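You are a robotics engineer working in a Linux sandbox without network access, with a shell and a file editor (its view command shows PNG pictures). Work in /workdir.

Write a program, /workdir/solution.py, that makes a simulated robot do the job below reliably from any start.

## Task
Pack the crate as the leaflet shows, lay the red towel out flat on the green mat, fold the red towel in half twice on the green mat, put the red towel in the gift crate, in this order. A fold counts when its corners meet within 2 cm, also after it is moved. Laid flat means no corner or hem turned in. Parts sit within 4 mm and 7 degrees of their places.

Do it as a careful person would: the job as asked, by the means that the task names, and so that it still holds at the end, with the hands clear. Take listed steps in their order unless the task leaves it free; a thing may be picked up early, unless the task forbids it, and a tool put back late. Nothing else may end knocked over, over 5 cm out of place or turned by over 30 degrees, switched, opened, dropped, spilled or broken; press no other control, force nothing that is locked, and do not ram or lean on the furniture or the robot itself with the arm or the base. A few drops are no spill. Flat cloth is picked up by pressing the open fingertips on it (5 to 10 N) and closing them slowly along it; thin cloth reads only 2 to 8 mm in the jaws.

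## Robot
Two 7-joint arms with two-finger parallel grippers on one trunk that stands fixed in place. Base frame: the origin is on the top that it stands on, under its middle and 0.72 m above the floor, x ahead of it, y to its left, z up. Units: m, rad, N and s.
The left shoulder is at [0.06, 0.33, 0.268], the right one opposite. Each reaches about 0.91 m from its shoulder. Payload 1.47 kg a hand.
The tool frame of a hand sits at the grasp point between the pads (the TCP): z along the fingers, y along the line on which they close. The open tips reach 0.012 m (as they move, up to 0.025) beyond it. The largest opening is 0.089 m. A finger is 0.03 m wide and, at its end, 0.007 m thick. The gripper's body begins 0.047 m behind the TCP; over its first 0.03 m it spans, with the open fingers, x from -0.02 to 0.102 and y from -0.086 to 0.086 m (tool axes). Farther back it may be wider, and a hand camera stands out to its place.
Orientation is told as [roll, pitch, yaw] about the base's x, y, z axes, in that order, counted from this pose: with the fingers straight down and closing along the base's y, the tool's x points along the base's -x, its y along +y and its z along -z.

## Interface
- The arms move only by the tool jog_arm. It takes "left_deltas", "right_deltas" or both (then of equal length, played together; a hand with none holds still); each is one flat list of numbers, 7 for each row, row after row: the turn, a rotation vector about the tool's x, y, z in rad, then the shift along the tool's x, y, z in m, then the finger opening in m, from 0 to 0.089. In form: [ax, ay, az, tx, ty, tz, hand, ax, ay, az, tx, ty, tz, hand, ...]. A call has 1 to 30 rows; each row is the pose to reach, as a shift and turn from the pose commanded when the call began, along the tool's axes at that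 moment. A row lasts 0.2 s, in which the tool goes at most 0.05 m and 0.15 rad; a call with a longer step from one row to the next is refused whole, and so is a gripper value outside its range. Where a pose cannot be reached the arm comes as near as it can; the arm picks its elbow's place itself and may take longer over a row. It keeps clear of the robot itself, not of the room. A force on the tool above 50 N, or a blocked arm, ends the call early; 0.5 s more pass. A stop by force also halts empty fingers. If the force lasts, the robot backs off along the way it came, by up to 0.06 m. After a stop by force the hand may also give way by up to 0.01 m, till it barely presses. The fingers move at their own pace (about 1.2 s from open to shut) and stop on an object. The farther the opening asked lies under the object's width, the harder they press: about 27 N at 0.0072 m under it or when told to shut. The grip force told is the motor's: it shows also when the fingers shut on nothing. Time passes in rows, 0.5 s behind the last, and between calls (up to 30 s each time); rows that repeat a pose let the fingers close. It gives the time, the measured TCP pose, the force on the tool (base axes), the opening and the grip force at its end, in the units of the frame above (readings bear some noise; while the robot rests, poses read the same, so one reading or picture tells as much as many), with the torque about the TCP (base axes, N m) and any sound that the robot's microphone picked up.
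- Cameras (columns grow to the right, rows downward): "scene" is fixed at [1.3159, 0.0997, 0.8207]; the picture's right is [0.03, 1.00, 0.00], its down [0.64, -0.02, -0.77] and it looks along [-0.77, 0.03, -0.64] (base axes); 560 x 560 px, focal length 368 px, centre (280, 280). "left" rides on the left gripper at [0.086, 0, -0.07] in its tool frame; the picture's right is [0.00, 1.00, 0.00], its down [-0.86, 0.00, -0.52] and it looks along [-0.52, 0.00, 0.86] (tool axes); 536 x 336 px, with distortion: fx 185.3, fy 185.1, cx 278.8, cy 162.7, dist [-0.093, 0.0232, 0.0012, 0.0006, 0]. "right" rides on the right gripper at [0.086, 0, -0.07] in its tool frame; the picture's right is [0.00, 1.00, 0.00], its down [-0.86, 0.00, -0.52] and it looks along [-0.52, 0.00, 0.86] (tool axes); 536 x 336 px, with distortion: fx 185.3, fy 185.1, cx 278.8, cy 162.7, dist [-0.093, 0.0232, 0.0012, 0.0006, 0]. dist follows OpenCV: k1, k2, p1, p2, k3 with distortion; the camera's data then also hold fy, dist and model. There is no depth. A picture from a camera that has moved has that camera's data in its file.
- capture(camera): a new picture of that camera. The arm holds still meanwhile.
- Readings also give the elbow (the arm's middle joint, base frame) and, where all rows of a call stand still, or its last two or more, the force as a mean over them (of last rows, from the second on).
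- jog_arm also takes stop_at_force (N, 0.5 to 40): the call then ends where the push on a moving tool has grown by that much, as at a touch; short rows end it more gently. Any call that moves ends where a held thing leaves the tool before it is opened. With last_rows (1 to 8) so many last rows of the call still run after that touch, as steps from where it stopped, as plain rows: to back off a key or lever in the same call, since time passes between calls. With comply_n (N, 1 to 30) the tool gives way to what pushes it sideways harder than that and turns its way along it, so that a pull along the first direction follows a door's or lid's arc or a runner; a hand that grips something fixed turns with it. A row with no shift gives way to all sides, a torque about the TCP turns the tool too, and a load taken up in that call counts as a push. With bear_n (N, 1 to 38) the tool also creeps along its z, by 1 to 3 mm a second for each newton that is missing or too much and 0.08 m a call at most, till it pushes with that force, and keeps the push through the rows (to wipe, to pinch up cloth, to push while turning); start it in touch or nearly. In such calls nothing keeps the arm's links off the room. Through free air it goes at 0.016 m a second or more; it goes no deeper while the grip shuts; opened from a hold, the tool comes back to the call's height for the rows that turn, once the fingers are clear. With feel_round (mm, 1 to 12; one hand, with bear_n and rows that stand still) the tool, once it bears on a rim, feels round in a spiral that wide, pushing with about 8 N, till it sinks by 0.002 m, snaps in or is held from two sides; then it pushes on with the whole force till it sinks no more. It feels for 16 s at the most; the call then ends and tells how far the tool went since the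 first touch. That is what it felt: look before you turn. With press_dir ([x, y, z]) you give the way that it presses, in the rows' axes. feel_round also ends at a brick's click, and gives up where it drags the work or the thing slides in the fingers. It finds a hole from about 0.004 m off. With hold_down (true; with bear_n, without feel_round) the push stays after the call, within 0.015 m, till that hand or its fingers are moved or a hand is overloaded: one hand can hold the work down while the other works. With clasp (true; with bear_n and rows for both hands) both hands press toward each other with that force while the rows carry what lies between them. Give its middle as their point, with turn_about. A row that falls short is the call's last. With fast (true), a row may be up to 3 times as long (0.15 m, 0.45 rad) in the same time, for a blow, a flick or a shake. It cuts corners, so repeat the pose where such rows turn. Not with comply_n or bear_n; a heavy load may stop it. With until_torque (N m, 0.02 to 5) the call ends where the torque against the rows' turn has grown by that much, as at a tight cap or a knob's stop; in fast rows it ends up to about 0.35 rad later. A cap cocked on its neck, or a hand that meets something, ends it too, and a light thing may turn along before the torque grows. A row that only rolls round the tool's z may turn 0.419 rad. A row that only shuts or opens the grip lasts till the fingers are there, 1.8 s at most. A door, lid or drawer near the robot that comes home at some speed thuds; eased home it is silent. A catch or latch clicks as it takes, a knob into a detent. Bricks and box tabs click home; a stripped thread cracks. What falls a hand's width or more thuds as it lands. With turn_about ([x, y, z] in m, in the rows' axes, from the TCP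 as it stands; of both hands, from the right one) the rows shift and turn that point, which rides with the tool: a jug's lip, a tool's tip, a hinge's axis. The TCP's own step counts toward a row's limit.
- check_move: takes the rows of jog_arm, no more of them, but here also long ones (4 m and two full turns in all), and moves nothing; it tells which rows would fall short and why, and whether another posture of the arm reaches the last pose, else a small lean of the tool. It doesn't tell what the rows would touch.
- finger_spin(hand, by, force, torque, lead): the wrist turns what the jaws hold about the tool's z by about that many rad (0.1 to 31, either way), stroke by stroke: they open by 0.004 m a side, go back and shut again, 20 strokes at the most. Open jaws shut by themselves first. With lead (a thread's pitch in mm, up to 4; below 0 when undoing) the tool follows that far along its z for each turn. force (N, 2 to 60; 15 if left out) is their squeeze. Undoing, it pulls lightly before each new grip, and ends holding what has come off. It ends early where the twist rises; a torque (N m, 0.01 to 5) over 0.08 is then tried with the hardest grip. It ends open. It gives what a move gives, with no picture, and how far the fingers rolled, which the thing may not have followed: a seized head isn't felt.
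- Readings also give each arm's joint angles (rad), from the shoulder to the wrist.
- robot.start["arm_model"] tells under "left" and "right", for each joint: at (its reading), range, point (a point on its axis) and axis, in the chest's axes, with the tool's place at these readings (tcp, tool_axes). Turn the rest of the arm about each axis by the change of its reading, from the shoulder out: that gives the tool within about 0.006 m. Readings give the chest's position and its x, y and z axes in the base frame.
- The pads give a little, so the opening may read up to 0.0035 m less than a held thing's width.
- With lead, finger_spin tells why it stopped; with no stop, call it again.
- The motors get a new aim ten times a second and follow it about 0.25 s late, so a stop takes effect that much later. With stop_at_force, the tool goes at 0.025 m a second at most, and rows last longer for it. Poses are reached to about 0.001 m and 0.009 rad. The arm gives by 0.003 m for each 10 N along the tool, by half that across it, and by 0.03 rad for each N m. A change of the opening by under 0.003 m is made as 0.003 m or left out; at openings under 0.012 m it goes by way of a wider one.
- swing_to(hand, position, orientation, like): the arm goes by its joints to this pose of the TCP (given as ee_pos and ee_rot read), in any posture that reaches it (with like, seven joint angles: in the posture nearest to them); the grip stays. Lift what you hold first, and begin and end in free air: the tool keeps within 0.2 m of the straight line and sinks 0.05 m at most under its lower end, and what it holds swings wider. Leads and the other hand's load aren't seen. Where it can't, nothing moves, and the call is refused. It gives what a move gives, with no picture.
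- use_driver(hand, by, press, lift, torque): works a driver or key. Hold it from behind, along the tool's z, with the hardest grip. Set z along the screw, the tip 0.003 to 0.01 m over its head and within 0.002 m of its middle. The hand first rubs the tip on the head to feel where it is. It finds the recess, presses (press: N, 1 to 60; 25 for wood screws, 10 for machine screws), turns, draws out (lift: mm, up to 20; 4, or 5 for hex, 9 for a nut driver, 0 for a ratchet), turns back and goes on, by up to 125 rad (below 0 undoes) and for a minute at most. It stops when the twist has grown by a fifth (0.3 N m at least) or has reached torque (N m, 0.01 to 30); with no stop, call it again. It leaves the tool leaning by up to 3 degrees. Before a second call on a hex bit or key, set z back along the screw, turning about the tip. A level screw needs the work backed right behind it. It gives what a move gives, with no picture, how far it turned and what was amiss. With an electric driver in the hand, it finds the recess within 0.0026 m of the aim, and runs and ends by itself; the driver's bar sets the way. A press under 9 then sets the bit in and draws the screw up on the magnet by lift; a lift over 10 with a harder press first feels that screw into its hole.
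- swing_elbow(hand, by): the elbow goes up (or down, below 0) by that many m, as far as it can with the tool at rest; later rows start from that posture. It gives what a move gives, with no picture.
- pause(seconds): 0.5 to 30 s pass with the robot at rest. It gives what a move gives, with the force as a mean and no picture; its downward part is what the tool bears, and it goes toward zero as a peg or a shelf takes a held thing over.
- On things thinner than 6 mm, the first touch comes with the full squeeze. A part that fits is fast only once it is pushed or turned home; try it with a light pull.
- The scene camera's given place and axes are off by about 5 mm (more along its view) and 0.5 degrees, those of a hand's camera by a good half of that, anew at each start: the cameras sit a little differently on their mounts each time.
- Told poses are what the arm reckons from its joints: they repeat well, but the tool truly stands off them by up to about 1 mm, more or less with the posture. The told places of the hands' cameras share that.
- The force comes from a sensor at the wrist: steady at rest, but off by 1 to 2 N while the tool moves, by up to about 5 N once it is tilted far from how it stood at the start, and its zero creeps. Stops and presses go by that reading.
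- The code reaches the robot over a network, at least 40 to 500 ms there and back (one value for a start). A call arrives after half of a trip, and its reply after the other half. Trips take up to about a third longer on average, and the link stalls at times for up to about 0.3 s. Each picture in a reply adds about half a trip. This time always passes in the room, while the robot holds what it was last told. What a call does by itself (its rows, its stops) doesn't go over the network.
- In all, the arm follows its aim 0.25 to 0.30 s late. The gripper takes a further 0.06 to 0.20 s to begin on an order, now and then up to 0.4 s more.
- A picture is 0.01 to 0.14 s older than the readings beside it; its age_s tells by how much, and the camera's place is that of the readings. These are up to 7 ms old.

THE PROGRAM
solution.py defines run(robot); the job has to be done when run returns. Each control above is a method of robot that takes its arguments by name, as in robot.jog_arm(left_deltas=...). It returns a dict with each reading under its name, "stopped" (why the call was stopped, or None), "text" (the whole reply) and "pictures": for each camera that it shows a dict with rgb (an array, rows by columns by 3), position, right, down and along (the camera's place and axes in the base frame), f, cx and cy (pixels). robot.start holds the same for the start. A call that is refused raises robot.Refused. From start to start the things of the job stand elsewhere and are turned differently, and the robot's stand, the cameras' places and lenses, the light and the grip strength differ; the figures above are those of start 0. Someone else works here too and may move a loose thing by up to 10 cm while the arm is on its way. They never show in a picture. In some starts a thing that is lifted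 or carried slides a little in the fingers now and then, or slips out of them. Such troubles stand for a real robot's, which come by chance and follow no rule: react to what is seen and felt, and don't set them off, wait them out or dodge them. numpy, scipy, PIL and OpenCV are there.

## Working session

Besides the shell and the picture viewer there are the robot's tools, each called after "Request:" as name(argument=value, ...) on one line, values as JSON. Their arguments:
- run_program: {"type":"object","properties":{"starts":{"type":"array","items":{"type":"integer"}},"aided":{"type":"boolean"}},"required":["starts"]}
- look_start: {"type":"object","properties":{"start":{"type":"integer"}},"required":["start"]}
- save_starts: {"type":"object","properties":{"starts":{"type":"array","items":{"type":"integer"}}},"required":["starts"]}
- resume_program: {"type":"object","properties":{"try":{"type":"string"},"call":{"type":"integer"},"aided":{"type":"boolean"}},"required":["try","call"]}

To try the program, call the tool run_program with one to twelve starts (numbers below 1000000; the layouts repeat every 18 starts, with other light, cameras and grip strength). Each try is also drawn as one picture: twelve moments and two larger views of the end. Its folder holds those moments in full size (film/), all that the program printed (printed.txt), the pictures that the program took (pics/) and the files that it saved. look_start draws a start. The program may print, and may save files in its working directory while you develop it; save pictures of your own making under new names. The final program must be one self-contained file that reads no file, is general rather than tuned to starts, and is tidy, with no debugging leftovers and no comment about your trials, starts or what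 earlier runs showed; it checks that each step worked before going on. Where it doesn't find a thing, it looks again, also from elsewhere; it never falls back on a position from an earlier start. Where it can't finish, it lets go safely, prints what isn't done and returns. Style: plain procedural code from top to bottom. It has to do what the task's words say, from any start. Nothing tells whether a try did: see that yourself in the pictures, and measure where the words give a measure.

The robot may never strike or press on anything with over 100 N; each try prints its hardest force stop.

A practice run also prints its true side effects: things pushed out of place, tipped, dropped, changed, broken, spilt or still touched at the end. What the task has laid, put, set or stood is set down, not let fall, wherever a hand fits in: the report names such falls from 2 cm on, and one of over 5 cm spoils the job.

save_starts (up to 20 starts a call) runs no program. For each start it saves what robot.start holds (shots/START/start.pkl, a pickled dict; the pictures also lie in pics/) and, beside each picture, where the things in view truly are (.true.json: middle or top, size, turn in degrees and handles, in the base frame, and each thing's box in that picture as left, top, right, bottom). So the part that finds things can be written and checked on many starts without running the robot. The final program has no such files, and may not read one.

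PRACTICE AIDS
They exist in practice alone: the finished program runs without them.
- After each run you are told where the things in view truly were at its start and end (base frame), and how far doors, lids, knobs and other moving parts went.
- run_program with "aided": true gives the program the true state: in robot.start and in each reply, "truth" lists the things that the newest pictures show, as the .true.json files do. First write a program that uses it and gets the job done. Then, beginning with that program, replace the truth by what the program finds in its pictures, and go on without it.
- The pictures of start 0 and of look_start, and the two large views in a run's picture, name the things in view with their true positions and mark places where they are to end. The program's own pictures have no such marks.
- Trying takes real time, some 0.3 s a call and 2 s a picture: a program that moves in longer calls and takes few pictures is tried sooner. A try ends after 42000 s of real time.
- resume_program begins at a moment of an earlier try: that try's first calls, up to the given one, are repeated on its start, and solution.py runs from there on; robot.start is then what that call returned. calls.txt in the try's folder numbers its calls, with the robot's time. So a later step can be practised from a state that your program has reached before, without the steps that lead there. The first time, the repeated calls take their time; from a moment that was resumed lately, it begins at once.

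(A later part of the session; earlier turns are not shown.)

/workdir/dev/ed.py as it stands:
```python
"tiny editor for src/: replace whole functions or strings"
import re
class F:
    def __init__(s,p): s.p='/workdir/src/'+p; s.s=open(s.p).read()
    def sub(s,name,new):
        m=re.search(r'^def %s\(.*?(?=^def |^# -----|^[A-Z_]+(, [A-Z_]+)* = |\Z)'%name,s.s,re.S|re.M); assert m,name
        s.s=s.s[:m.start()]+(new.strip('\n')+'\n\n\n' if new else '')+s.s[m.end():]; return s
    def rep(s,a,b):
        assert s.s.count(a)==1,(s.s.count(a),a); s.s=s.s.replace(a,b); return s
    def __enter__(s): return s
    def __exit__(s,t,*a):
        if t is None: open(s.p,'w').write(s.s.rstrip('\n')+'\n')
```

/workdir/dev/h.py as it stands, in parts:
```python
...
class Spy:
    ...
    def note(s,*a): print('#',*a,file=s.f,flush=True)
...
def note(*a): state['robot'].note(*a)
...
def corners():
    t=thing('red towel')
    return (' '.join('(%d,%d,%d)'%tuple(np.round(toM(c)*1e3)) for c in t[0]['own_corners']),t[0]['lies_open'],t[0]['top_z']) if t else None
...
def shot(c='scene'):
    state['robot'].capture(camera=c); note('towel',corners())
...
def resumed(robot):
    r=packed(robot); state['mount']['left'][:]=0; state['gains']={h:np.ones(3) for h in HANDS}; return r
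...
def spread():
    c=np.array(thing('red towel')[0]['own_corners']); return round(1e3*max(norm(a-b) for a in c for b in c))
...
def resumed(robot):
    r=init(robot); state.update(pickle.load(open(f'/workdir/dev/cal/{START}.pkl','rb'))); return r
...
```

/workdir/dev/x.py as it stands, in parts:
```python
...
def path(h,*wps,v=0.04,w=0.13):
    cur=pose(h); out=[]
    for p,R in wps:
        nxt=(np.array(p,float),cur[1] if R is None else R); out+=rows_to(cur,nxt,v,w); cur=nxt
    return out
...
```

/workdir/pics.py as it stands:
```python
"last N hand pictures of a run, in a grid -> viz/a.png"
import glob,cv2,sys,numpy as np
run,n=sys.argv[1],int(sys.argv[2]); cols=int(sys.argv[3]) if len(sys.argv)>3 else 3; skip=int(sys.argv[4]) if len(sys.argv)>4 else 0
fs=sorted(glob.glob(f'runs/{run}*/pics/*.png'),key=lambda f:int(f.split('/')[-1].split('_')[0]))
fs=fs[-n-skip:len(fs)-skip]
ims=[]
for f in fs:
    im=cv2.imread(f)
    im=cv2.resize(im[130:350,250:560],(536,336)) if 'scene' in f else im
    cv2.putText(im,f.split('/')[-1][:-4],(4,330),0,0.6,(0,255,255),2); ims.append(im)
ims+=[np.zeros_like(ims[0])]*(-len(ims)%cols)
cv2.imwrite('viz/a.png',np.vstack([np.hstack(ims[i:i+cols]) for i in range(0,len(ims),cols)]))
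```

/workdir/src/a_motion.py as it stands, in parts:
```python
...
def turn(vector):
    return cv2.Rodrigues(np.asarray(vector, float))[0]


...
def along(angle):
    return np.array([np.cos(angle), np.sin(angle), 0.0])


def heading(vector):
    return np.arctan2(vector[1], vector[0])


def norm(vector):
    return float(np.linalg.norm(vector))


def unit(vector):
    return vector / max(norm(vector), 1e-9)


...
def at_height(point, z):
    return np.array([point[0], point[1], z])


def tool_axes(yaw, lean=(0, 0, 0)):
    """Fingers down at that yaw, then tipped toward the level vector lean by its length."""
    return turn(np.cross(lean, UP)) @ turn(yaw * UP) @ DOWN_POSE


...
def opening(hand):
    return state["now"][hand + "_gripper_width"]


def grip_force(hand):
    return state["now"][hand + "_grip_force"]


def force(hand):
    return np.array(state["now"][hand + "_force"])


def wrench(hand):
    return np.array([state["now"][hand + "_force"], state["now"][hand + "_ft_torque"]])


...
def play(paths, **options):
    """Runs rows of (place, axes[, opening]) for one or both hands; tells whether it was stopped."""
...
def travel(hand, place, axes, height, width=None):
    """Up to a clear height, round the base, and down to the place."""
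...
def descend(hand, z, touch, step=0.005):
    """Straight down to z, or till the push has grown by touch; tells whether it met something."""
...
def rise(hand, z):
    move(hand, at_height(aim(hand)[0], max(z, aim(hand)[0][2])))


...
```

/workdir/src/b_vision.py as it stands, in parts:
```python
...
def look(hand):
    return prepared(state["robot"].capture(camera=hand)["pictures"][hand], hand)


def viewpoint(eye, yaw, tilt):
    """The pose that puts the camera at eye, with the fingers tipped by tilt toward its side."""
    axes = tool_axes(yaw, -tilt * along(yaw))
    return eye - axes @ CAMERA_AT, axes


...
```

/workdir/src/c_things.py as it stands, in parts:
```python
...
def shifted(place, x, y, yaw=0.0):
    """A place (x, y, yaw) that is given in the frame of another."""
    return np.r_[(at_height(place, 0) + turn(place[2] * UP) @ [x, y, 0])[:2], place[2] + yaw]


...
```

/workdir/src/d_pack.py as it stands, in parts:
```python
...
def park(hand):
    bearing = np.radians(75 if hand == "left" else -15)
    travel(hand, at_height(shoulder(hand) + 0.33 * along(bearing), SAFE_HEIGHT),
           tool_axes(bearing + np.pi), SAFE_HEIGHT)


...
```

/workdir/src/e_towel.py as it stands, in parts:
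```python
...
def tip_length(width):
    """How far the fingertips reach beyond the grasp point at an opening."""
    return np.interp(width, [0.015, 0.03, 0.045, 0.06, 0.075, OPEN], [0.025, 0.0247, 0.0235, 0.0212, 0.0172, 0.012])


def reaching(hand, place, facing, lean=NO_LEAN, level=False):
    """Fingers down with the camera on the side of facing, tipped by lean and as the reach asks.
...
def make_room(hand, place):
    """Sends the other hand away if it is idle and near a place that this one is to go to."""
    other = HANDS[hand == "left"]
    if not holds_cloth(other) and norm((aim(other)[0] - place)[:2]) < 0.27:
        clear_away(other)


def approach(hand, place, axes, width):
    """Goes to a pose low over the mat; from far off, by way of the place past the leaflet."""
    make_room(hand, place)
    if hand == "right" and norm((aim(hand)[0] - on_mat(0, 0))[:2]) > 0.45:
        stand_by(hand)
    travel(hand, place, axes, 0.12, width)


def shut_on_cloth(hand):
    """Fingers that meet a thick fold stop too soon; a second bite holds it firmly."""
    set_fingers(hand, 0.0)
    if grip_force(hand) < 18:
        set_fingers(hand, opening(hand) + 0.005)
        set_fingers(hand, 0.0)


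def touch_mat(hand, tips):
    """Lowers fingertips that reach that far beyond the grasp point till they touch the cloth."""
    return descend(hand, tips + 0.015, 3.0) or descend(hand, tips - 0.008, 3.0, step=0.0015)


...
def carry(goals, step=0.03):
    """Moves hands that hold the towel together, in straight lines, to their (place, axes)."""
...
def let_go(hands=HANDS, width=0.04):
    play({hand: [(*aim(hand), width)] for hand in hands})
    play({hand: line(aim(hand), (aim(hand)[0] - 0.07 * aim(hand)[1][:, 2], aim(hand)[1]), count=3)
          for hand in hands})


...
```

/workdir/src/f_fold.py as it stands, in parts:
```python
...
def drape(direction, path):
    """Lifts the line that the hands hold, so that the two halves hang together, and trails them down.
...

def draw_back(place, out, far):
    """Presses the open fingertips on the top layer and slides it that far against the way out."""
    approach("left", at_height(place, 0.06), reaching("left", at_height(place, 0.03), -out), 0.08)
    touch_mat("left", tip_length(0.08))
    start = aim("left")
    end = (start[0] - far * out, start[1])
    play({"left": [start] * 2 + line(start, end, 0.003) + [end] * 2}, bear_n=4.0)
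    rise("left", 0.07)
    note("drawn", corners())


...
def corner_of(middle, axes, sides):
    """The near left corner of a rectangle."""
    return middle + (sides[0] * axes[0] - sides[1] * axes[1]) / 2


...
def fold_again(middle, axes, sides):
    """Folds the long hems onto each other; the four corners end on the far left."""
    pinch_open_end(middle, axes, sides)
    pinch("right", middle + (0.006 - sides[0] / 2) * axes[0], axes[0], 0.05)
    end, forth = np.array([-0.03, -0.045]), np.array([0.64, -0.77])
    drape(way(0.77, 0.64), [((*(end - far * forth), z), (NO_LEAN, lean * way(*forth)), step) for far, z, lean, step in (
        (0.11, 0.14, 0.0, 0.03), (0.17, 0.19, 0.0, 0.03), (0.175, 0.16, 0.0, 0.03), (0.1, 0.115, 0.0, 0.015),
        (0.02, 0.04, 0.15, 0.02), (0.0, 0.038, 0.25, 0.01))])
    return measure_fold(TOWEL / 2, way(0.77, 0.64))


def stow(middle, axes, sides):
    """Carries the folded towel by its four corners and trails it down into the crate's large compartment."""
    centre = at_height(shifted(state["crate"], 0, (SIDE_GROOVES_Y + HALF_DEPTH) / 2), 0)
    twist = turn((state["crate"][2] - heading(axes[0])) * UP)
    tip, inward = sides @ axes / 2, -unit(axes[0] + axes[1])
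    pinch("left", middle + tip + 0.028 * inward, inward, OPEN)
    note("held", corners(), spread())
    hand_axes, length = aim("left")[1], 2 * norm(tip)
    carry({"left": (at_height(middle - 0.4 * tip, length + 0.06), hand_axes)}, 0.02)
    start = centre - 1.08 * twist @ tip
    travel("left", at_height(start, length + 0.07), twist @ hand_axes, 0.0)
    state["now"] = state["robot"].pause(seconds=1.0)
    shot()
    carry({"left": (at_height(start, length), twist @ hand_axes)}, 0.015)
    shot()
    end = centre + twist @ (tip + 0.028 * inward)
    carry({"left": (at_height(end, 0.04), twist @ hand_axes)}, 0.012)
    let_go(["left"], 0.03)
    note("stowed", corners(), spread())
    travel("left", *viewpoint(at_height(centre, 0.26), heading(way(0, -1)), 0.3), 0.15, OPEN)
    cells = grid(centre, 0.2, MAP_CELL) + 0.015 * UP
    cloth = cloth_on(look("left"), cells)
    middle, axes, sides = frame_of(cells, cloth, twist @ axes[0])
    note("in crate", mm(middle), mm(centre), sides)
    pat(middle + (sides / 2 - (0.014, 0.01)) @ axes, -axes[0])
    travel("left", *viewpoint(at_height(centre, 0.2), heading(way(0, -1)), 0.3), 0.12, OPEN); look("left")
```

View /workdir/viz/a.png

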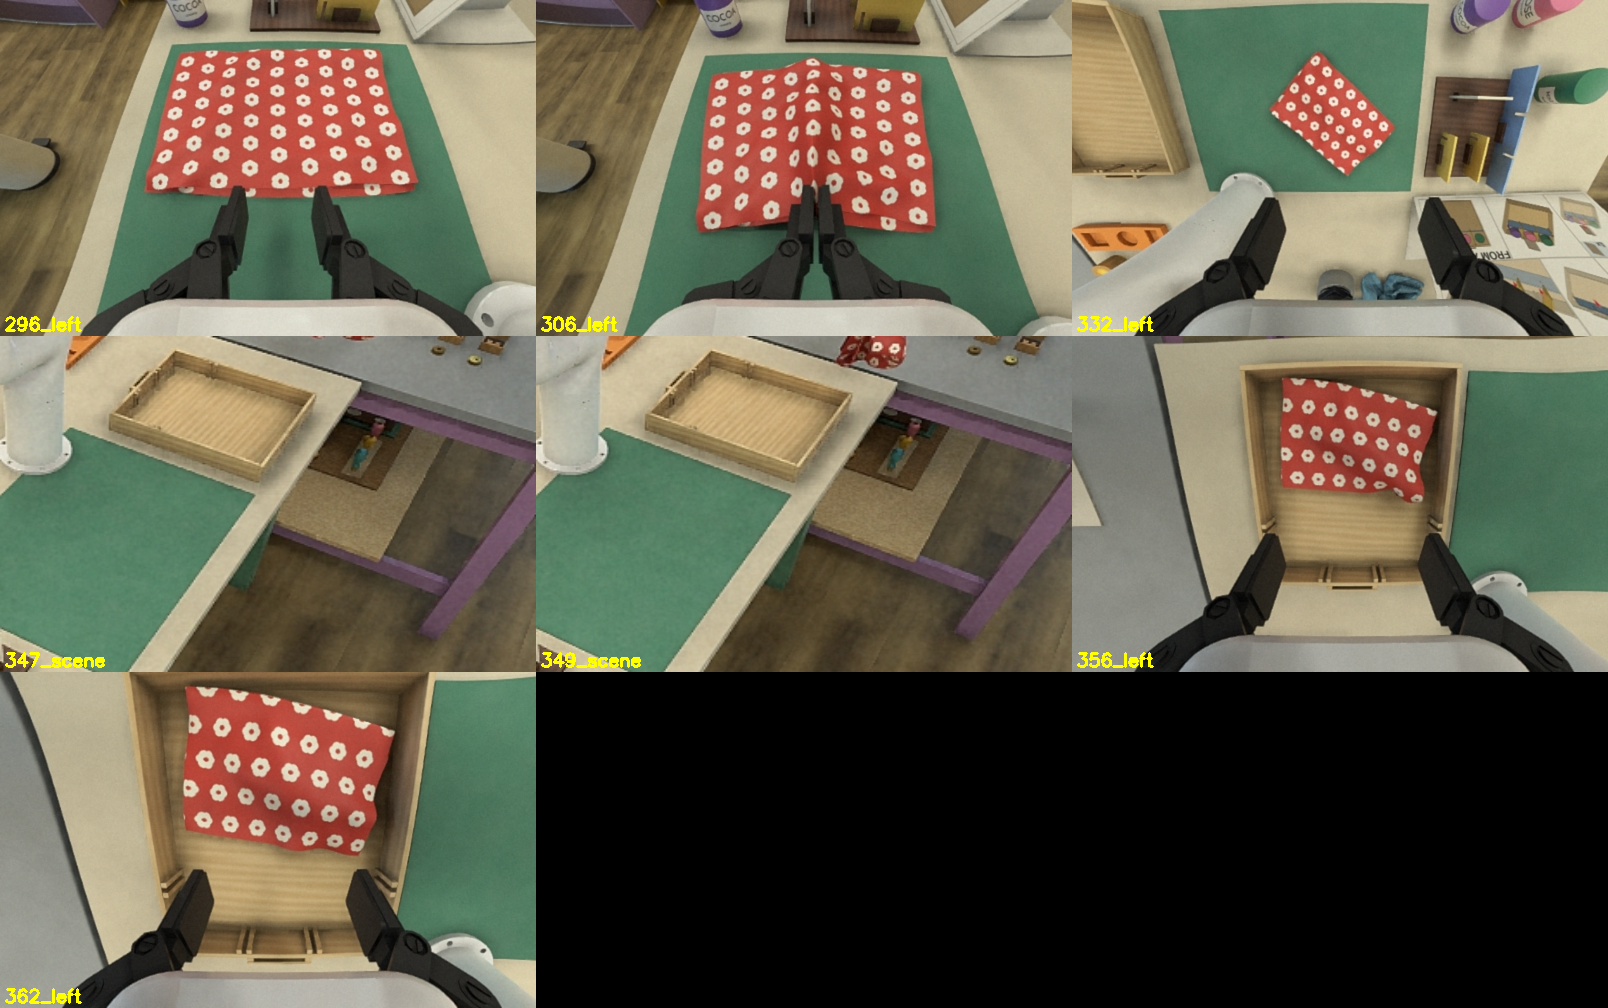

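```bash
cd /workdir; cat > solution.py <<'EOF'
import sys; sys.path.insert(0,'/workdir')
from dev.h import *
@guarded
def run(robot):
    r=resumed(robot); h='right'
    make_room('right',M(-0.01,-0.12)); park('left')
    p=M(-0.016,-0.113)
    approach(h,at_height(p,0.06),reaching(h,at_height(p,0.03),V),0.0)
    for f,t in ((4,1.0),(4,10.0),(15,5.0)):
        descend(h,0.02,3.0,step=0.003); a=aim(h)
        play({h:[a]*5},bear_n=f,hold_down=True); state['now']=r.pause(seconds=t); shot(); note(force(h))
        rise(h,0.06); r.pause(seconds=0.5); shot()
    travel(h,*viewpoint(M(0.03,-0.17,0.09),heading(V-U),0.0),0.06,OPEN); shot(h)
EOF
```

```text
(no output)
```

Request:
resume_program(try="079_start13", call=245, aided=true)

```text
start 13: the program ran to its end; ended at 518 s after 29 calls; force stops 0; side effects: none; picture: runs/088_start13/film.png
truly, at the start (base frame, m): long divider middle [0.544, 0.056, 0.031], turned -135.0 degrees; short divider middle [0.47, 0.067, 0.031], turned -135.0 degrees; short divider middle [0.428, 0.11, 0.031], turned -135.0 degrees; greeting board middle [0.527, 0.166, 0.049], turned 135.0 degrees; tea tin middle [0.661, 0.059, 0.035], turned -73.0 degrees; candle tin middle [0.694, 0.203, 0.031], turned -126.0 degrees; cocoa tin middle [0.61, 0.27, 0.033], turned -108.0 degrees; red towel middle [0.269, 0.386, 0.025], its own corners [[0.279, 0.375, 0.004], [0.181, 0.463, 0.009], [0.311, 0.311, 0.047], [0.346, 0.314, 0.004]], 20% lying open; green mat top [0.29, 0.368, 0.003], turned 135.0 degrees; gift crate leaflet middle [0.409, -0.148, 0.133], turned 136.0 degrees
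truly, at the end (base frame, m): long divider middle [0.544, 0.056, 0.031], turned -135.0 degrees; short divider middle [0.47, 0.067, 0.031], turned -135.0 degrees; short divider middle [0.428, 0.11, 0.031], turned -135.0 degrees; greeting board middle [0.527, 0.166, 0.049], turned 135.0 degrees; tea tin middle [0.661, 0.059, 0.035], turned -73.0 degrees; candle tin middle [0.694, 0.203, 0.031], turned -126.0 degrees; cocoa tin middle [0.61, 0.27, 0.033], turned -108.0 degrees; red towel middle [0.374, 0.308, 0.006], its own corners [[0.404, 0.471, 0.005], [0.406, 0.469, 0.004], [0.211, 0.274, 0.004], [0.21, 0.278, 0.014]], 50% lying open; green mat top [0.29, 0.368, 0.003], turned 135.0 degrees; gift crate top [0.064, 0.686, 0.005], turned 135.0 degrees; gift crate middle [0.032, 0.654, 0.021], turned 135.0 degrees
```

```bash
cd /workdir; grep '^#' runs/088_start13/log.txt | cut -c1-170; python pics.py 088 1 1
```

```text
# towel ('(-8,153,2) (-11,153,1) (-11,-120,1) (-8,-122,2)', 0.5, 0.016)
# [-0.4 -1.5  3.8]
# towel ('(-8,153,2) (-11,153,1) (-11,-121,1) (-7,-120,11)', 0.51, 0.016)
# towel ('(-8,153,2) (-11,153,1) (-11,-121,1) (-7,-122,2)', 0.5, 0.016)
# [ 0.1 -1.3  3.6]
# towel ('(-8,153,2) (-11,153,1) (-11,-122,1) (-7,-120,11)', 0.5, 0.016)
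# towel ('(-8,153,2) (-11,153,1) (-11,-121,0) (-6,-120,1)', 0.5, 0.016)
# [-1.2 -6.4 16. ]
# towel ('(-8,153,2) (-11,153,1) (-11,-122,1) (-7,-120,11)', 0.5, 0.016)
# towel ('(-8,153,2) (-11,153,1) (-11,-122,1) (-7,-120,11)', 0.5, 0.016)
```

```bash
cd /workdir/dev; python - <<'EOF'
from ed import F
with F('f_fold.py') as f:
    f.rep('''def draw_back(''','''def uncurl(corner, axes):
    """Raises a low ridge along the near hem's corner, whose crease from the laying would keep it curled up."""
    place = corner - 0.017 * axes[0] + 0.02 * axes[1]
    approach("right", at_height(place, 0.06), reaching("right", at_height(place, 0.03), -axes[0], level=True), 0.05)
    touch_mat("right", tip_length(0.05))
    widths = (0.05, 0.05, 0.044, 0.038, 0.032, 0.032, 0.032, 0.038, 0.044, 0.05, 0.05, 0.05)
    play({"right": [(*aim("right"), width) for width in widths]}, bear_n=4.0)
    rise("right", 0.07)
    shot("right")


def draw_back(''')
    f.rep('''    carry({"left": (at_height(end, 0.04), twist @ hand_axes)}, 0.012)
''','''    carry({"left": (at_height(end - 0.012 * twist @ inward, 0.05), twist @ hand_axes)}, 0.012)
    shot()
    carry({"left": (at_height(end, 0.034), twist @ hand_axes)}, 0.006)
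    shot()
''')
    f.rep('''    state["now"] = state["robot"].pause(seconds=1.0)
    shot()
    carry({"left": (at_height(start, length), twist @ hand_axes)}, 0.015)
    shot()
''','''    state["now"] = state["robot"].pause(seconds=1.0)
    carry({"left": (at_height(start, length), twist @ hand_axes)}, 0.015)
''')
EOF
cd ..; cat > solution.py <<'EOF'
import sys; sys.path.insert(0,'/workdir')
from dev.h import *
@guarded
def run(robot):
    r=resumed(robot); f=M(-0.105,0.016),np.array([U,V]),np.array([0.1979,0.2755])
    uncurl(corner_of(*f),f[1])
    f=fold_again(*f)
    c=f[0]+f[2]@f[1]/2; d=unit(f[1][0]+f[1][1])
    travel('left',*viewpoint(at_height(c+0.1*d,0.13),heading(d),0.9),0.12,OPEN); shot('left')
    stow(*f)
EOF
```

```text
(no output)
```

Request:
resume_program(try="079_start13", call=245, aided=true)

```text
start 13: the program ran to its end; ended at 632 s after 81 calls; force stops 0; side effects: none; picture: runs/089_start13/film.png
truly, at the start (base frame, m): long divider middle [0.544, 0.056, 0.031], turned -135.0 degrees; short divider middle [0.47, 0.067, 0.031], turned -135.0 degrees; short divider middle [0.428, 0.11, 0.031], turned -135.0 degrees; greeting board middle [0.527, 0.166, 0.049], turned 135.0 degrees; tea tin middle [0.661, 0.059, 0.035], turned -73.0 degrees; candle tin middle [0.694, 0.203, 0.031], turned -126.0 degrees; cocoa tin middle [0.61, 0.27, 0.033], turned -108.0 degrees; red towel middle [0.269, 0.386, 0.025], its own corners [[0.279, 0.375, 0.004], [0.181, 0.463, 0.009], [0.311, 0.311, 0.047], [0.346, 0.314, 0.004]], 20% lying open; green mat top [0.29, 0.368, 0.003], turned 135.0 degrees; gift crate leaflet middle [0.409, -0.148, 0.133], turned 136.0 degrees
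truly, at the end (base frame, m): long divider middle [0.544, 0.056, 0.031], turned -135.0 degrees; short divider middle [0.47, 0.067, 0.031], turned -135.0 degrees; short divider middle [0.428, 0.11, 0.031], turned -135.0 degrees; greeting board middle [0.527, 0.166, 0.049], turned 135.0 degrees; tea tin middle [0.661, 0.059, 0.035], turned -73.0 degrees; candle tin middle [0.694, 0.203, 0.031], turned -126.0 degrees; cocoa tin middle [0.61, 0.27, 0.033], turned -108.0 degrees; red towel middle [0.068, 0.674, 0.013], its own corners [[0.1, 0.56, 0.008], [0.084, 0.558, 0.006], [0.075, 0.57, 0.007], [0.094, 0.588, 0.006]], 26% lying open; green mat top [0.29, 0.368, 0.003], turned 135.0 degrees; gift crate top [0.064, 0.686, 0.005], turned 135.0 degrees; gift crate middle [0.032, 0.654, 0.021], turned 135.0 degrees; gift crate leaflet middle [0.409, -0.148, 0.133], turned 136.0 degrees
```

```bash
cd /workdir; grep '^#' runs/089_start13/log.txt | cut -c1-170; python pics.py 089 9
```

```text
# towel ('(-4,148,1) (-11,153,1) (-13,-119,1) (-11,-123,17)', 0.5, 0.02)
# drawn ('(-9,145,2) (-11,153,1) (-13,-119,1) (-20,-123,16)', 0.52, 0.019)
# hem (-6,16,0) (-5,16,0)
# gathered left (-18,16,0) 0.0024 27.5
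# tent ('(6,123,2) (6,127,1) (3,-98,1) (-1,-91,17)', 0.46, 0.061)
# gathered right (-198,16,0) 0.002 27.9
# hangs ('(-77,148,43) (-68,154,40) (-69,151,41) (-61,124,50)', 0.11, 0.183)
# map ('(-47,103,6) (-40,106,5) (-35,101,4) (-38,92,1)', 0.26, 0.026)
# folded (-69,-10,0) [-0.0017  0.0035] 0.993 15
# towel ('(-47,103,6) (-40,106,5) (-35,101,4) (-38,92,1)', 0.26, 0.026)
# gathered left (-44,80,0) 0.006 28.1
# held ('(-45,102,50) (-45,98,24) (-41,96,23) (-40,86,11)', 0.22, 0.057) 43
# towel ('(283,-8,60) (287,-8,35) (288,-8,33) (291,4,20)', 0.2, 0.066)
# towel ('(292,1,45) (296,1,19) (297,1,17) (301,13,5)', 0.21, 0.052)
# stowed ('(275,-1,30) (286,-7,3) (293,-6,8) (296,16,3)', 0.24, 0.039) 38
# in crate (378,59,0) (385,64,-3) [0.1913 0.1363]
# patted ('(270,1,5) (280,-11,3) (295,-9,4) (294,17,3)', 0.26, 0.029) 32
```

View /workdir/viz/a.png

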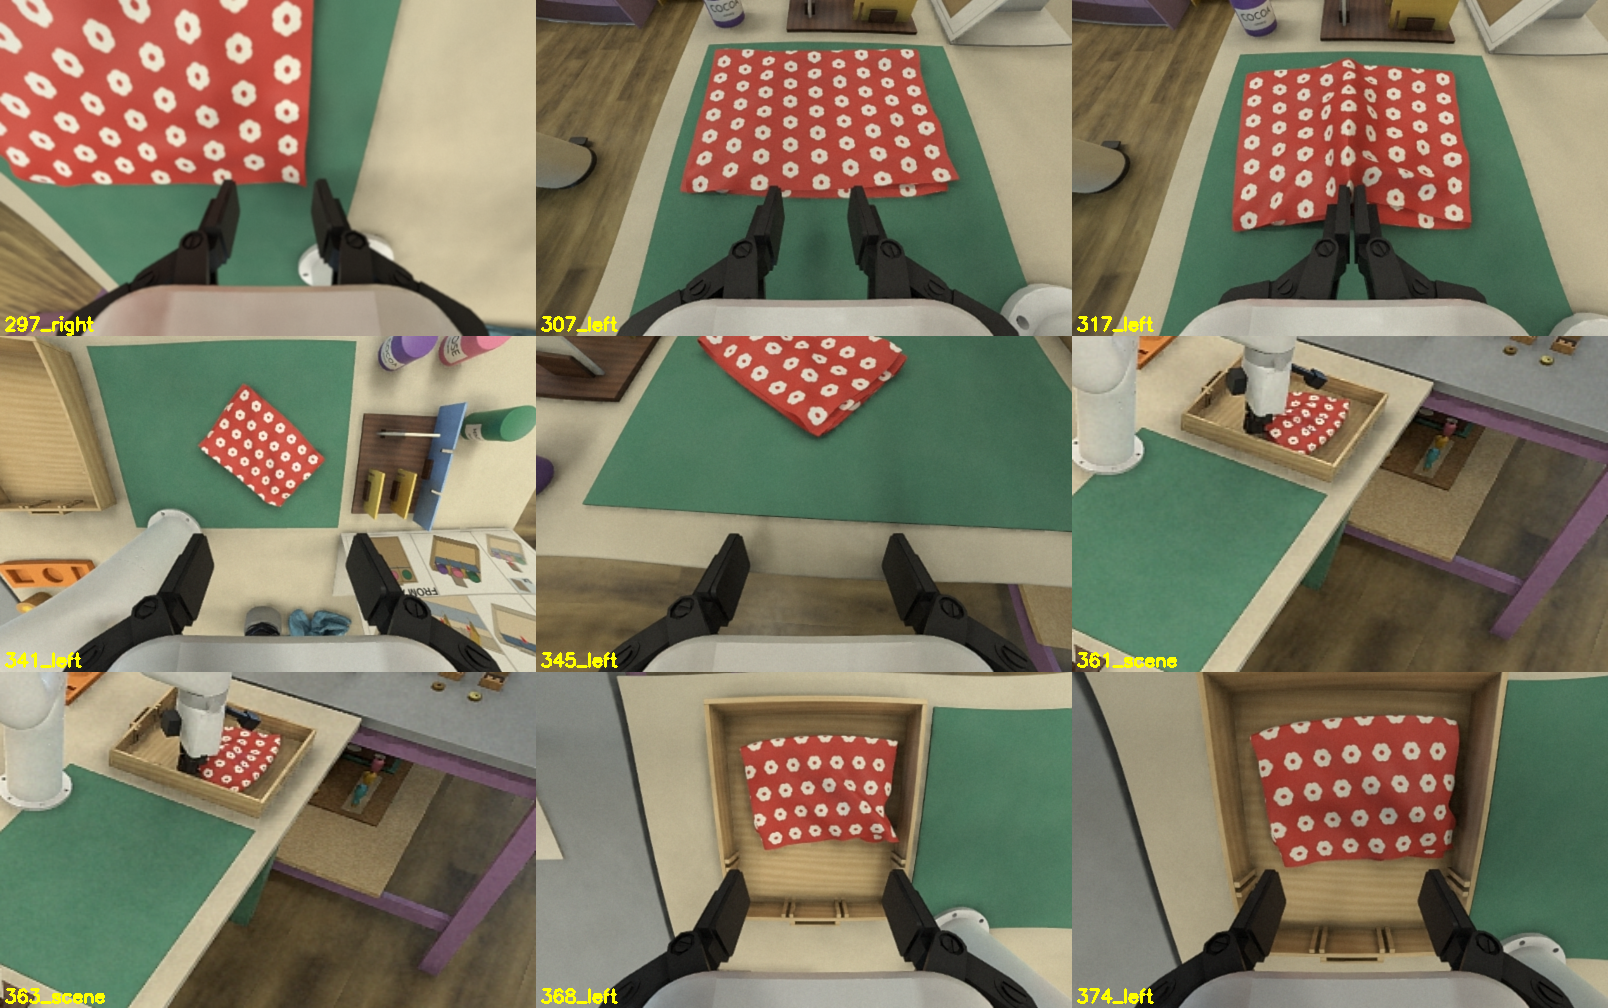

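```bash
cd /workdir/dev; python - <<'EOF'
from ed import F
with F('f_fold.py') as f:
    f.sub('uncurl','')
    f.sub('pat','')
    f.rep('np.array([-0.03, -0.045]), np.array([0.64, -0.77])','np.array([-0.035, 0.0]), np.array([0.82, -0.57])')
    f.rep('drape(way(0.77, 0.64)','drape(way(0.57, 0.82)')
    f.rep('TOWEL / 2, way(0.77, 0.64)','TOWEL / 2, way(0.57, 0.82)')
    f.sub('stow','''def take_by_fold(middle, axes, sides):
    """Closes the left hand on the middle of the last fold, which stands up a little; all layers lie in it."""
    edge = middle - sides[1] / 2 * axes[1]
    hand_axes = reaching("left", at_height(edge, 0.03), -axes[0], level=True)

    def row(width, z):
        return at_height(edge + (0.028 - width / 2) * axes[1], z) - tip_length(width) * hand_axes[:, 2], hand_axes, width

    approach("left", *row(0.045, 0.05))
    shot("left")
    touch_mat("left", tip_length(0.045) + 0.004)
    z = (aim("left")[0] + tip_length(0.045) * hand_axes[:, 2])[2]
    note("touched", z, corners())
    play({"left": [row(width, z) for width in (0.045, 0.04, 0.035, 0.03, 0.025, 0.02, 0.016, 0.013, 0.013)]})
    shot("left")
    rise("left", aim("left")[0][2] + 0.002)
    shut_on_cloth("left")
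    note("held", opening("left"), grip_force("left"), corners(), spread())


def stow(middle, axes, sides):
    """Carries the folded towel by its last fold and trails it down into the crate's large compartment."""
    take_by_fold(middle, axes, sides)
    place, hand_axes = aim("left")
    carry({"left": (at_height(place + 0.05 * axes[1], 0.12), hand_axes)}, 0.015)
    carry({"left": (at_height(place + 0.11 * axes[1], 0.24), hand_axes)}, 0.02)
    shot("left"); note(spread())
    crate = state["crate"]
    hand_axes, forth = tool_axes(heading(np.cross(along(crate[2] + np.pi / 2), UP))), along(crate[2] + np.pi / 2)
    start = at_height(shifted(crate, 0, SIDE_GROOVES_Y + 0.014), 0.24)
    travel("left", start, hand_axes, 0.0)
    state["now"] = state["robot"].pause(seconds=1.5)
    shot(); note(spread())
    for far, z, lean, step in ((0.0, 0.162, 0.0, 0.02), (0.07, 0.117, 0.0, 0.015), (0.135, 0.045, 0.15, 0.02), (0.145, 0.04, 0.3, 0.01)):
        carry({"left": (at_height(start + far * forth, z), turn(np.cross(lean * forth, UP)) @ hand_axes)}, step)
    shot(); note(spread())
    let_go(["left"], 0.022)
    note("stowed", corners(), spread())
    centre = at_height(shifted(state["crate"], 0, (SIDE_GROOVES_Y + HALF_DEPTH) / 2), 0)
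    travel("left", *viewpoint(at_height(centre, 0.2), heading(way(0, -1)), 0.3), 0.15, OPEN); look("left")
''')
EOF
cd ..; python - <<'EOF'
from dev.h import *
c=5.497; forth=along(c+np.pi/2); print(forth@U,forth@V, np.cross(forth,UP)@U)
EOF
cat > solution.py <<'EOF'
import sys; sys.path.insert(0,'/workdir')
from dev.h import *
@guarded
def run(robot):
    r=resumed(robot); f=M(-0.105,0.016),np.array([U,V]),np.array([0.1979,0.2755])
    f=fold_again(*f); middle,axes,sides=f
    c=middle+sides[0]/2*axes[0]-sides[1]/2*axes[1]
    travel('left',at_height(c+0.04*axes[0]+0.015*axes[1],0.045),tool_axes(heading(-axes[0]),-0.45*axes[0]),0.12,OPEN); shot('left')
    stow(*f)
EOF
```

```text
-0.0007871437008532187 0.9999996902023492 -0.9999996902023492
```

Request:
resume_program(try="079_start13", call=245, aided=true)

```text
start 13: the program ran to its end; ended at 587 s after 68 calls; force stops 0; side effects: none; picture: runs/090_start13/film.png
truly, at the start (base frame, m): long divider middle [0.544, 0.056, 0.031], turned -135.0 degrees; short divider middle [0.47, 0.067, 0.031], turned -135.0 degrees; short divider middle [0.428, 0.11, 0.031], turned -135.0 degrees; greeting board middle [0.527, 0.166, 0.049], turned 135.0 degrees; tea tin middle [0.661, 0.059, 0.035], turned -73.0 degrees; candle tin middle [0.694, 0.203, 0.031], turned -126.0 degrees; cocoa tin middle [0.61, 0.27, 0.033], turned -108.0 degrees; red towel middle [0.269, 0.386, 0.025], its own corners [[0.279, 0.375, 0.004], [0.181, 0.463, 0.009], [0.311, 0.311, 0.047], [0.346, 0.314, 0.004]], 20% lying open; green mat top [0.29, 0.368, 0.003], turned 135.0 degrees; gift crate leaflet middle [0.409, -0.148, 0.133], turned 136.0 degrees
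truly, at the end (base frame, m): long divider middle [0.544, 0.056, 0.031], turned -135.0 degrees; short divider middle [0.47, 0.067, 0.031], turned -135.0 degrees; short divider middle [0.428, 0.11, 0.031], turned -135.0 degrees; greeting board middle [0.527, 0.166, 0.049], turned 135.0 degrees; tea tin middle [0.661, 0.059, 0.035], turned -73.0 degrees; candle tin middle [0.694, 0.203, 0.031], turned -126.0 degrees; cocoa tin middle [0.61, 0.27, 0.033], turned -108.0 degrees; red towel middle [0.068, 0.693, 0.021], its own corners [[0.083, 0.617, 0.024], [0.091, 0.755, 0.006], [0.127, 0.737, 0.006], [0.093, 0.608, 0.006]], 21% lying open; green mat top [0.29, 0.368, 0.003], turned 135.0 degrees; gift crate top [0.064, 0.686, 0.005], turned 135.0 degrees; gift crate middle [0.032, 0.654, 0.021], turned 135.0 degrees; gift crate leaflet middle [0.409, -0.148, 0.133], turned 136.0 degrees
```

```bash
cd /workdir; grep '^#' runs/090_start13/log.txt | cut -c1-170; python pics.py 090 9
```

```text
# drawn ('(-12,151,3) (-11,153,1) (-12,-121,1) (-16,-117,13)', 0.52, 0.016)
# hem (-6,16,0) (-6,16,0)
# gathered left (-19,16,0) 0.0027 28.2
# tent ('(4,127,3) (4,127,1) (4,-97,1) (0,-93,12)', 0.46, 0.059)
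# gathered right (-198,16,0) 0.002 28.2
# hangs ('(-131,169,42) (-125,175,39) (-124,173,40) (-109,154,47)', 0.1, 0.185)
# map ('(-87,138,6) (-86,140,4) (-82,137,3) (-81,126,1)', 0.25, 0.031)
# folded (-80,22,0) [-0.0032 -0.0008] 0.993 16
# towel ('(-87,138,6) (-86,140,4) (-82,137,3) (-81,126,1)', 0.25, 0.031)
# towel ('(-87,138,6) (-86,140,4) (-82,137,3) (-81,126,1)', 0.25, 0.031)
# touched 0.008800000000000002 ('(-86,136,6) (-86,140,4) (-82,137,3) (-81,126,1)', 0.26, 0.032)
# towel ('(-83,131,6) (-86,140,6) (-82,137,4) (-81,126,1)', 0.25, 0.028)
# held 0.0112 25.4 ('(-83,131,6) (-86,140,6) (-82,137,4) (-81,126,1)', 0.25, 0.03) 16
# towel ('(-90,88,93) (-71,121,2) (-67,112,1) (-70,100,93)', 0.13, 0.233)
# 98
# towel ('(342,-33,90) (409,105,3) (372,116,3) (308,-21,97)', 0.16, 0.231)
# 187
# towel ('(325,32,21) (415,132,3) (375,149,2) (310,32,3)', 0.19, 0.057)
# 145
# stowed ('(322,30,21) (414,133,3) (376,146,3) (309,30,3)', 0.21, 0.054) 147
```

View /workdir/viz/a.png

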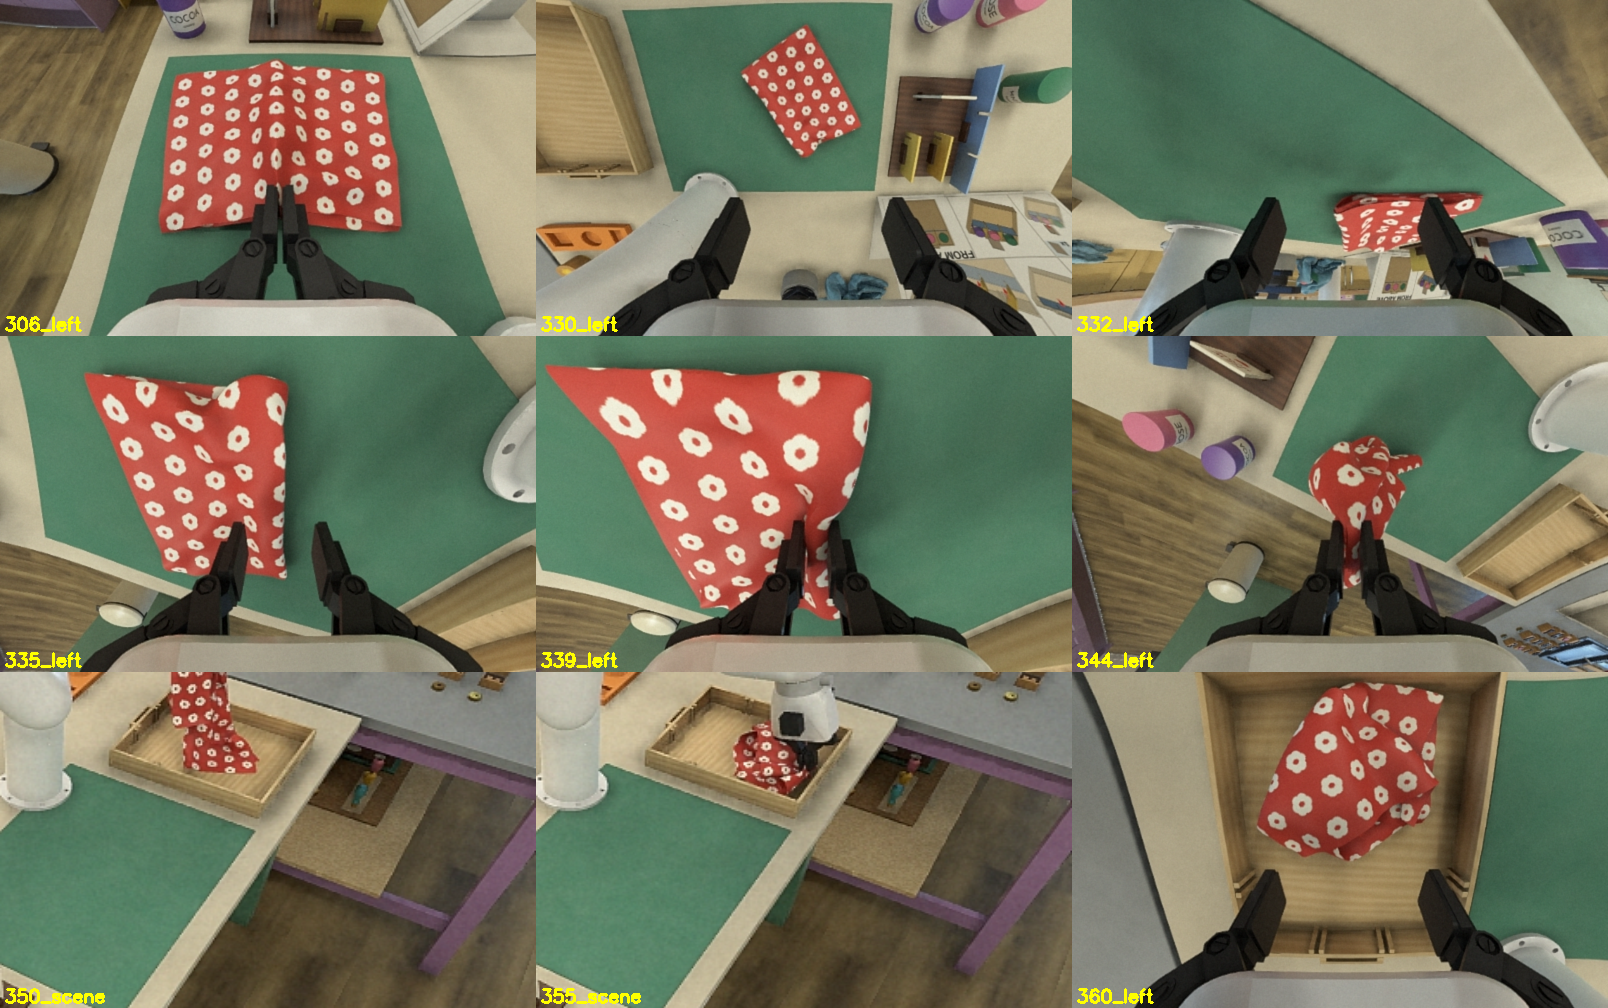

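```bash
cd /workdir; python - <<'EOF'
import cv2,numpy as np
a=cv2.imread('runs/090_start13/pics/332_left.png')[175:255,250:420]
b=cv2.imread('runs/089_start13/pics/345_left.png')[20:110,190:380]
cv2.imwrite('viz/a.png',np.vstack([cv2.resize(a,(1360,640),interpolation=cv2.INTER_CUBIC),cv2.resize(b,(1360,644),interpolation=cv2.INTER_CUBIC)]))
EOF
grep -v '^#' runs/090_start13/log.txt | sed -n 46,58p | sed -E 's/ q=\[[^]]*\]//; s/ T=\[[^]]*\]//' | cut -c1-190; for r in 050 051 052 053 054 055 056; do echo $r $(grep -h '^# variant' runs/${r}_start*/log.txt); done
```

```text
37 jog_a t=534.0 (5) l n=27 p=[0.3256, 0.263, 0.274] r=[0.0, 0.196, -2.36] F=[0.3, 0.1, -0.4] w=0.0884 g=0.0  
38 swing t=535.6 (1) l n=0 p=[0.3254, 0.2622, 0.2745] r=[0.0, 0.194, -2.363] F=[0.1, -0.2, -0.9] w=0.0884 g=0.1 {'by': 0.3} ['left hand out of reach, approached as far as the arm can: row 1'
39 capture {'camera': 'left'}
40 jog_a t=538.5 (2) l n=9 p=[0.3411, 0.4751, 0.0457] r=[0.003, -0.443, -1.796] F=[-0.1, 0.0, -0.6] w=0.0884 g=0.0  
41 capture {'camera': 'left'}
42 jog_a t=545.3 (5) l n=29 p=[0.3011, 0.3421, 0.074] r=[-0.002, -0.002, 1.344] F=[0.5, -0.2, 0.1] w=0.0452 g=0.1  
43 swing t=546.4 (1) l n=0 p=[0.3019, 0.342, 0.0736] r=[-0.002, -0.004, 1.344] F=[0.2, 0.0, -0.6] w=0.0452 g=0.0 {'by': 0.3} ['left hand out of reach, approached as far as the arm can: row 1
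44 capture {'camera': 'left'}
45 jog_a t=548.6 (4) l n=7 p=[0.3011, 0.342, 0.0425] r=[-0.002, -0.002, 1.344] F=[-0.2, -0.6, -0.6] w=0.0452 g=0.1 {'stop_at_force': 3.0} 
46 jog_a t=551.4 (11) l n=16 p=[0.302, 0.3426, 0.0323] r=[-0.003, -0.002, 1.344] F=[0.6, -0.1, 0.3] w=0.0452 g=0.1 {'stop_at_force': 3.0} ["stopped in row 11 (left hand): the force on the to
47 jog_a t=553.8 (12) l n=9 p=[0.3168, 0.3375, 0.0336] r=[0.003, -0.004, 1.344] F=[0.3, -0.2, -0.5] w=0.0149 g=4.6  
48 capture {'camera': 'left'}
49 jog_a t=554.9 (6) l n=1 p=[0.3168, 0.3375, 0.0357] r=[0.002, -0.004, 1.344] F=[-0.2, 0.3, -0.5] w=0.0149 g=4.6  
050
051
052
053
054
055
056 # variant A
```

View /workdir/viz/a.png

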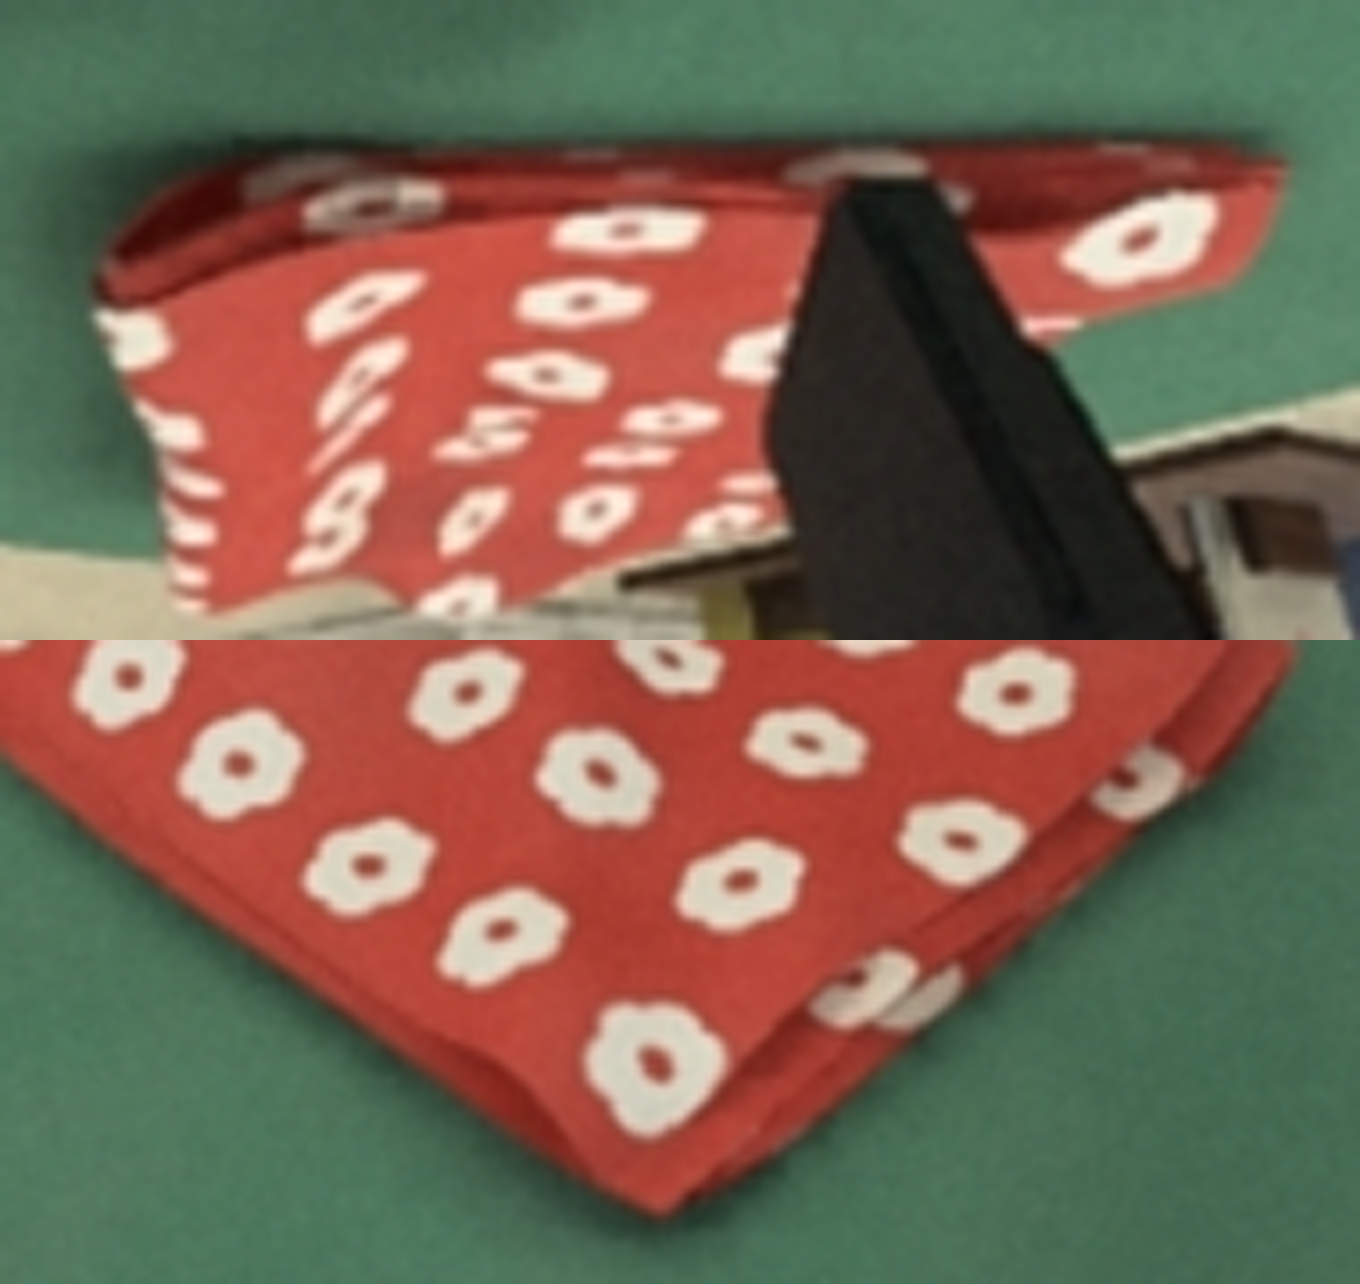

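```bash
cd /workdir/dev; python - <<'EOF'
from ed import F
with F('f_fold.py') as f:
    f.sub('take_by_fold','''def take_by_corners(corner, axes):
    """Pins the four layers with one finger, while the other, on the mat, pushes their hems up against it."""
    pin = corner - 0.019 * axes[0] - 0.048 * axes[1]
    upright = reaching("left", at_height(pin, 0.03), -axes[0], level=True)

    def row(width, z):
        hand_axes = turn(np.cross(UP, axes[1]) * STACK / (width + 0.007)) @ upright
        outward = hand_axes[:, 1] * np.sign(hand_axes[:, 1] @ axes[1])
        return at_height(pin, z) + width / 2 * outward - tip_length(width) * hand_axes[:, 2], hand_axes, width

    approach("left", *row(0.053, 0.05))
    touch_mat("left", tip_length(0.053) + 0.003)
    z = 0.05 + aim("left")[0][2] - row(0.053, 0.05)[0][2]
    note("touched", z, corners())
    play({"left": [row(0.053, z)] * 4}, bear_n=PRESS); note(wrench("left") @ np.c_[axes[0], axes[1], UP])
    z = 0.05 + aim("left")[0][2] - row(0.053, 0.05)[0][2]
    play({"left": [row(width, z) for width in (0.053, *np.linspace(0.053, 0.018, 10), 0.018)]}, bear_n=PRESS)
    shot("left"); note(wrench("left") @ np.c_[axes[0], axes[1], UP])
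    rise("left", aim("left")[0][2] + 0.005)
    shut_on_cloth("left")
    note("held", opening("left"), grip_force("left"), corners(), spread())
    return pin, upright


STACK = 0.0048
''')
    f.sub('stow','''def stow(middle, axes, sides):
    """Carries the folded towel by its four corners and trails it down into the crate's large compartment."""
    centre = at_height(shifted(state["crate"], 0, (SIDE_GROOVES_Y + HALF_DEPTH) / 2), 0)
    twist = turn((state["crate"][2] - heading(axes[0])) * UP)
    tip = sides @ axes / 2
    pin, hand_axes = take_by_corners(middle + tip, axes)
    length = 2 * norm(tip)
    carry({"left": (at_height(middle - 0.4 * tip, length + 0.06), hand_axes)}, 0.02)
    shot("left")
    start, hand_axes = centre - 1.08 * twist @ tip, twist @ hand_axes
    travel("left", at_height(start, length + 0.07), hand_axes, 0.0)
    state["now"] = state["robot"].pause(seconds=1.0)
    shot()
    carry({"left": (at_height(start, length), hand_axes)}, 0.015)
    end, forth = centre + twist @ (pin - middle + 0.012 * axes[1]), twist @ axes[1]
    carry({"left": (at_height(end, 0.055), hand_axes)}, 0.012)
    carry({"left": (at_height(end + 0.008 * forth, 0.04), turn(np.cross(UP, forth) * 0.35) @ hand_axes)}, 0.01)
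    shot(); note(spread())
    let_go(["left"], 0.03)
    note("stowed", corners(), spread())
    travel("left", *viewpoint(at_height(centre, 0.2), heading(way(0, -1)), 0.3), 0.12, OPEN); look("left")
    travel("left", at_height(end + 0.008 * forth, 0.08), hand_axes, 0.09, 0.0)
    descend("left", 0.02, 3.0, step=0.003)
    rise("left", 0.09)
    note("patted", corners(), spread())
    travel("left", *viewpoint(at_height(centre, 0.2), heading(way(0, -1)), 0.3), 0.12, OPEN); look("left")
''')
EOF
cd ..; python - <<'EOF'
from dev.h import *
a1=V; ax=turn(np.cross(UP,a1)*0.2)@tool_axes(heading(U)); print('fingers . axes1', ax[:,2]@a1); o=ax[:,1]*np.sign(ax[:,1]@a1); print('outer tip dz',o[2])
EOF
cat > solution.py <<'EOF'
import sys; sys.path.insert(0,'/workdir')
from dev.h import *
@guarded
def run(robot):
    r=resumed(robot); f=M(-0.105,0.016),np.array([U,V]),np.array([0.1979,0.2755])
    stow(*fold_again(*f))
EOF
```

```text
fingers . axes1 -0.1986693307950613
outer tip dz -0.19866933079506127
```

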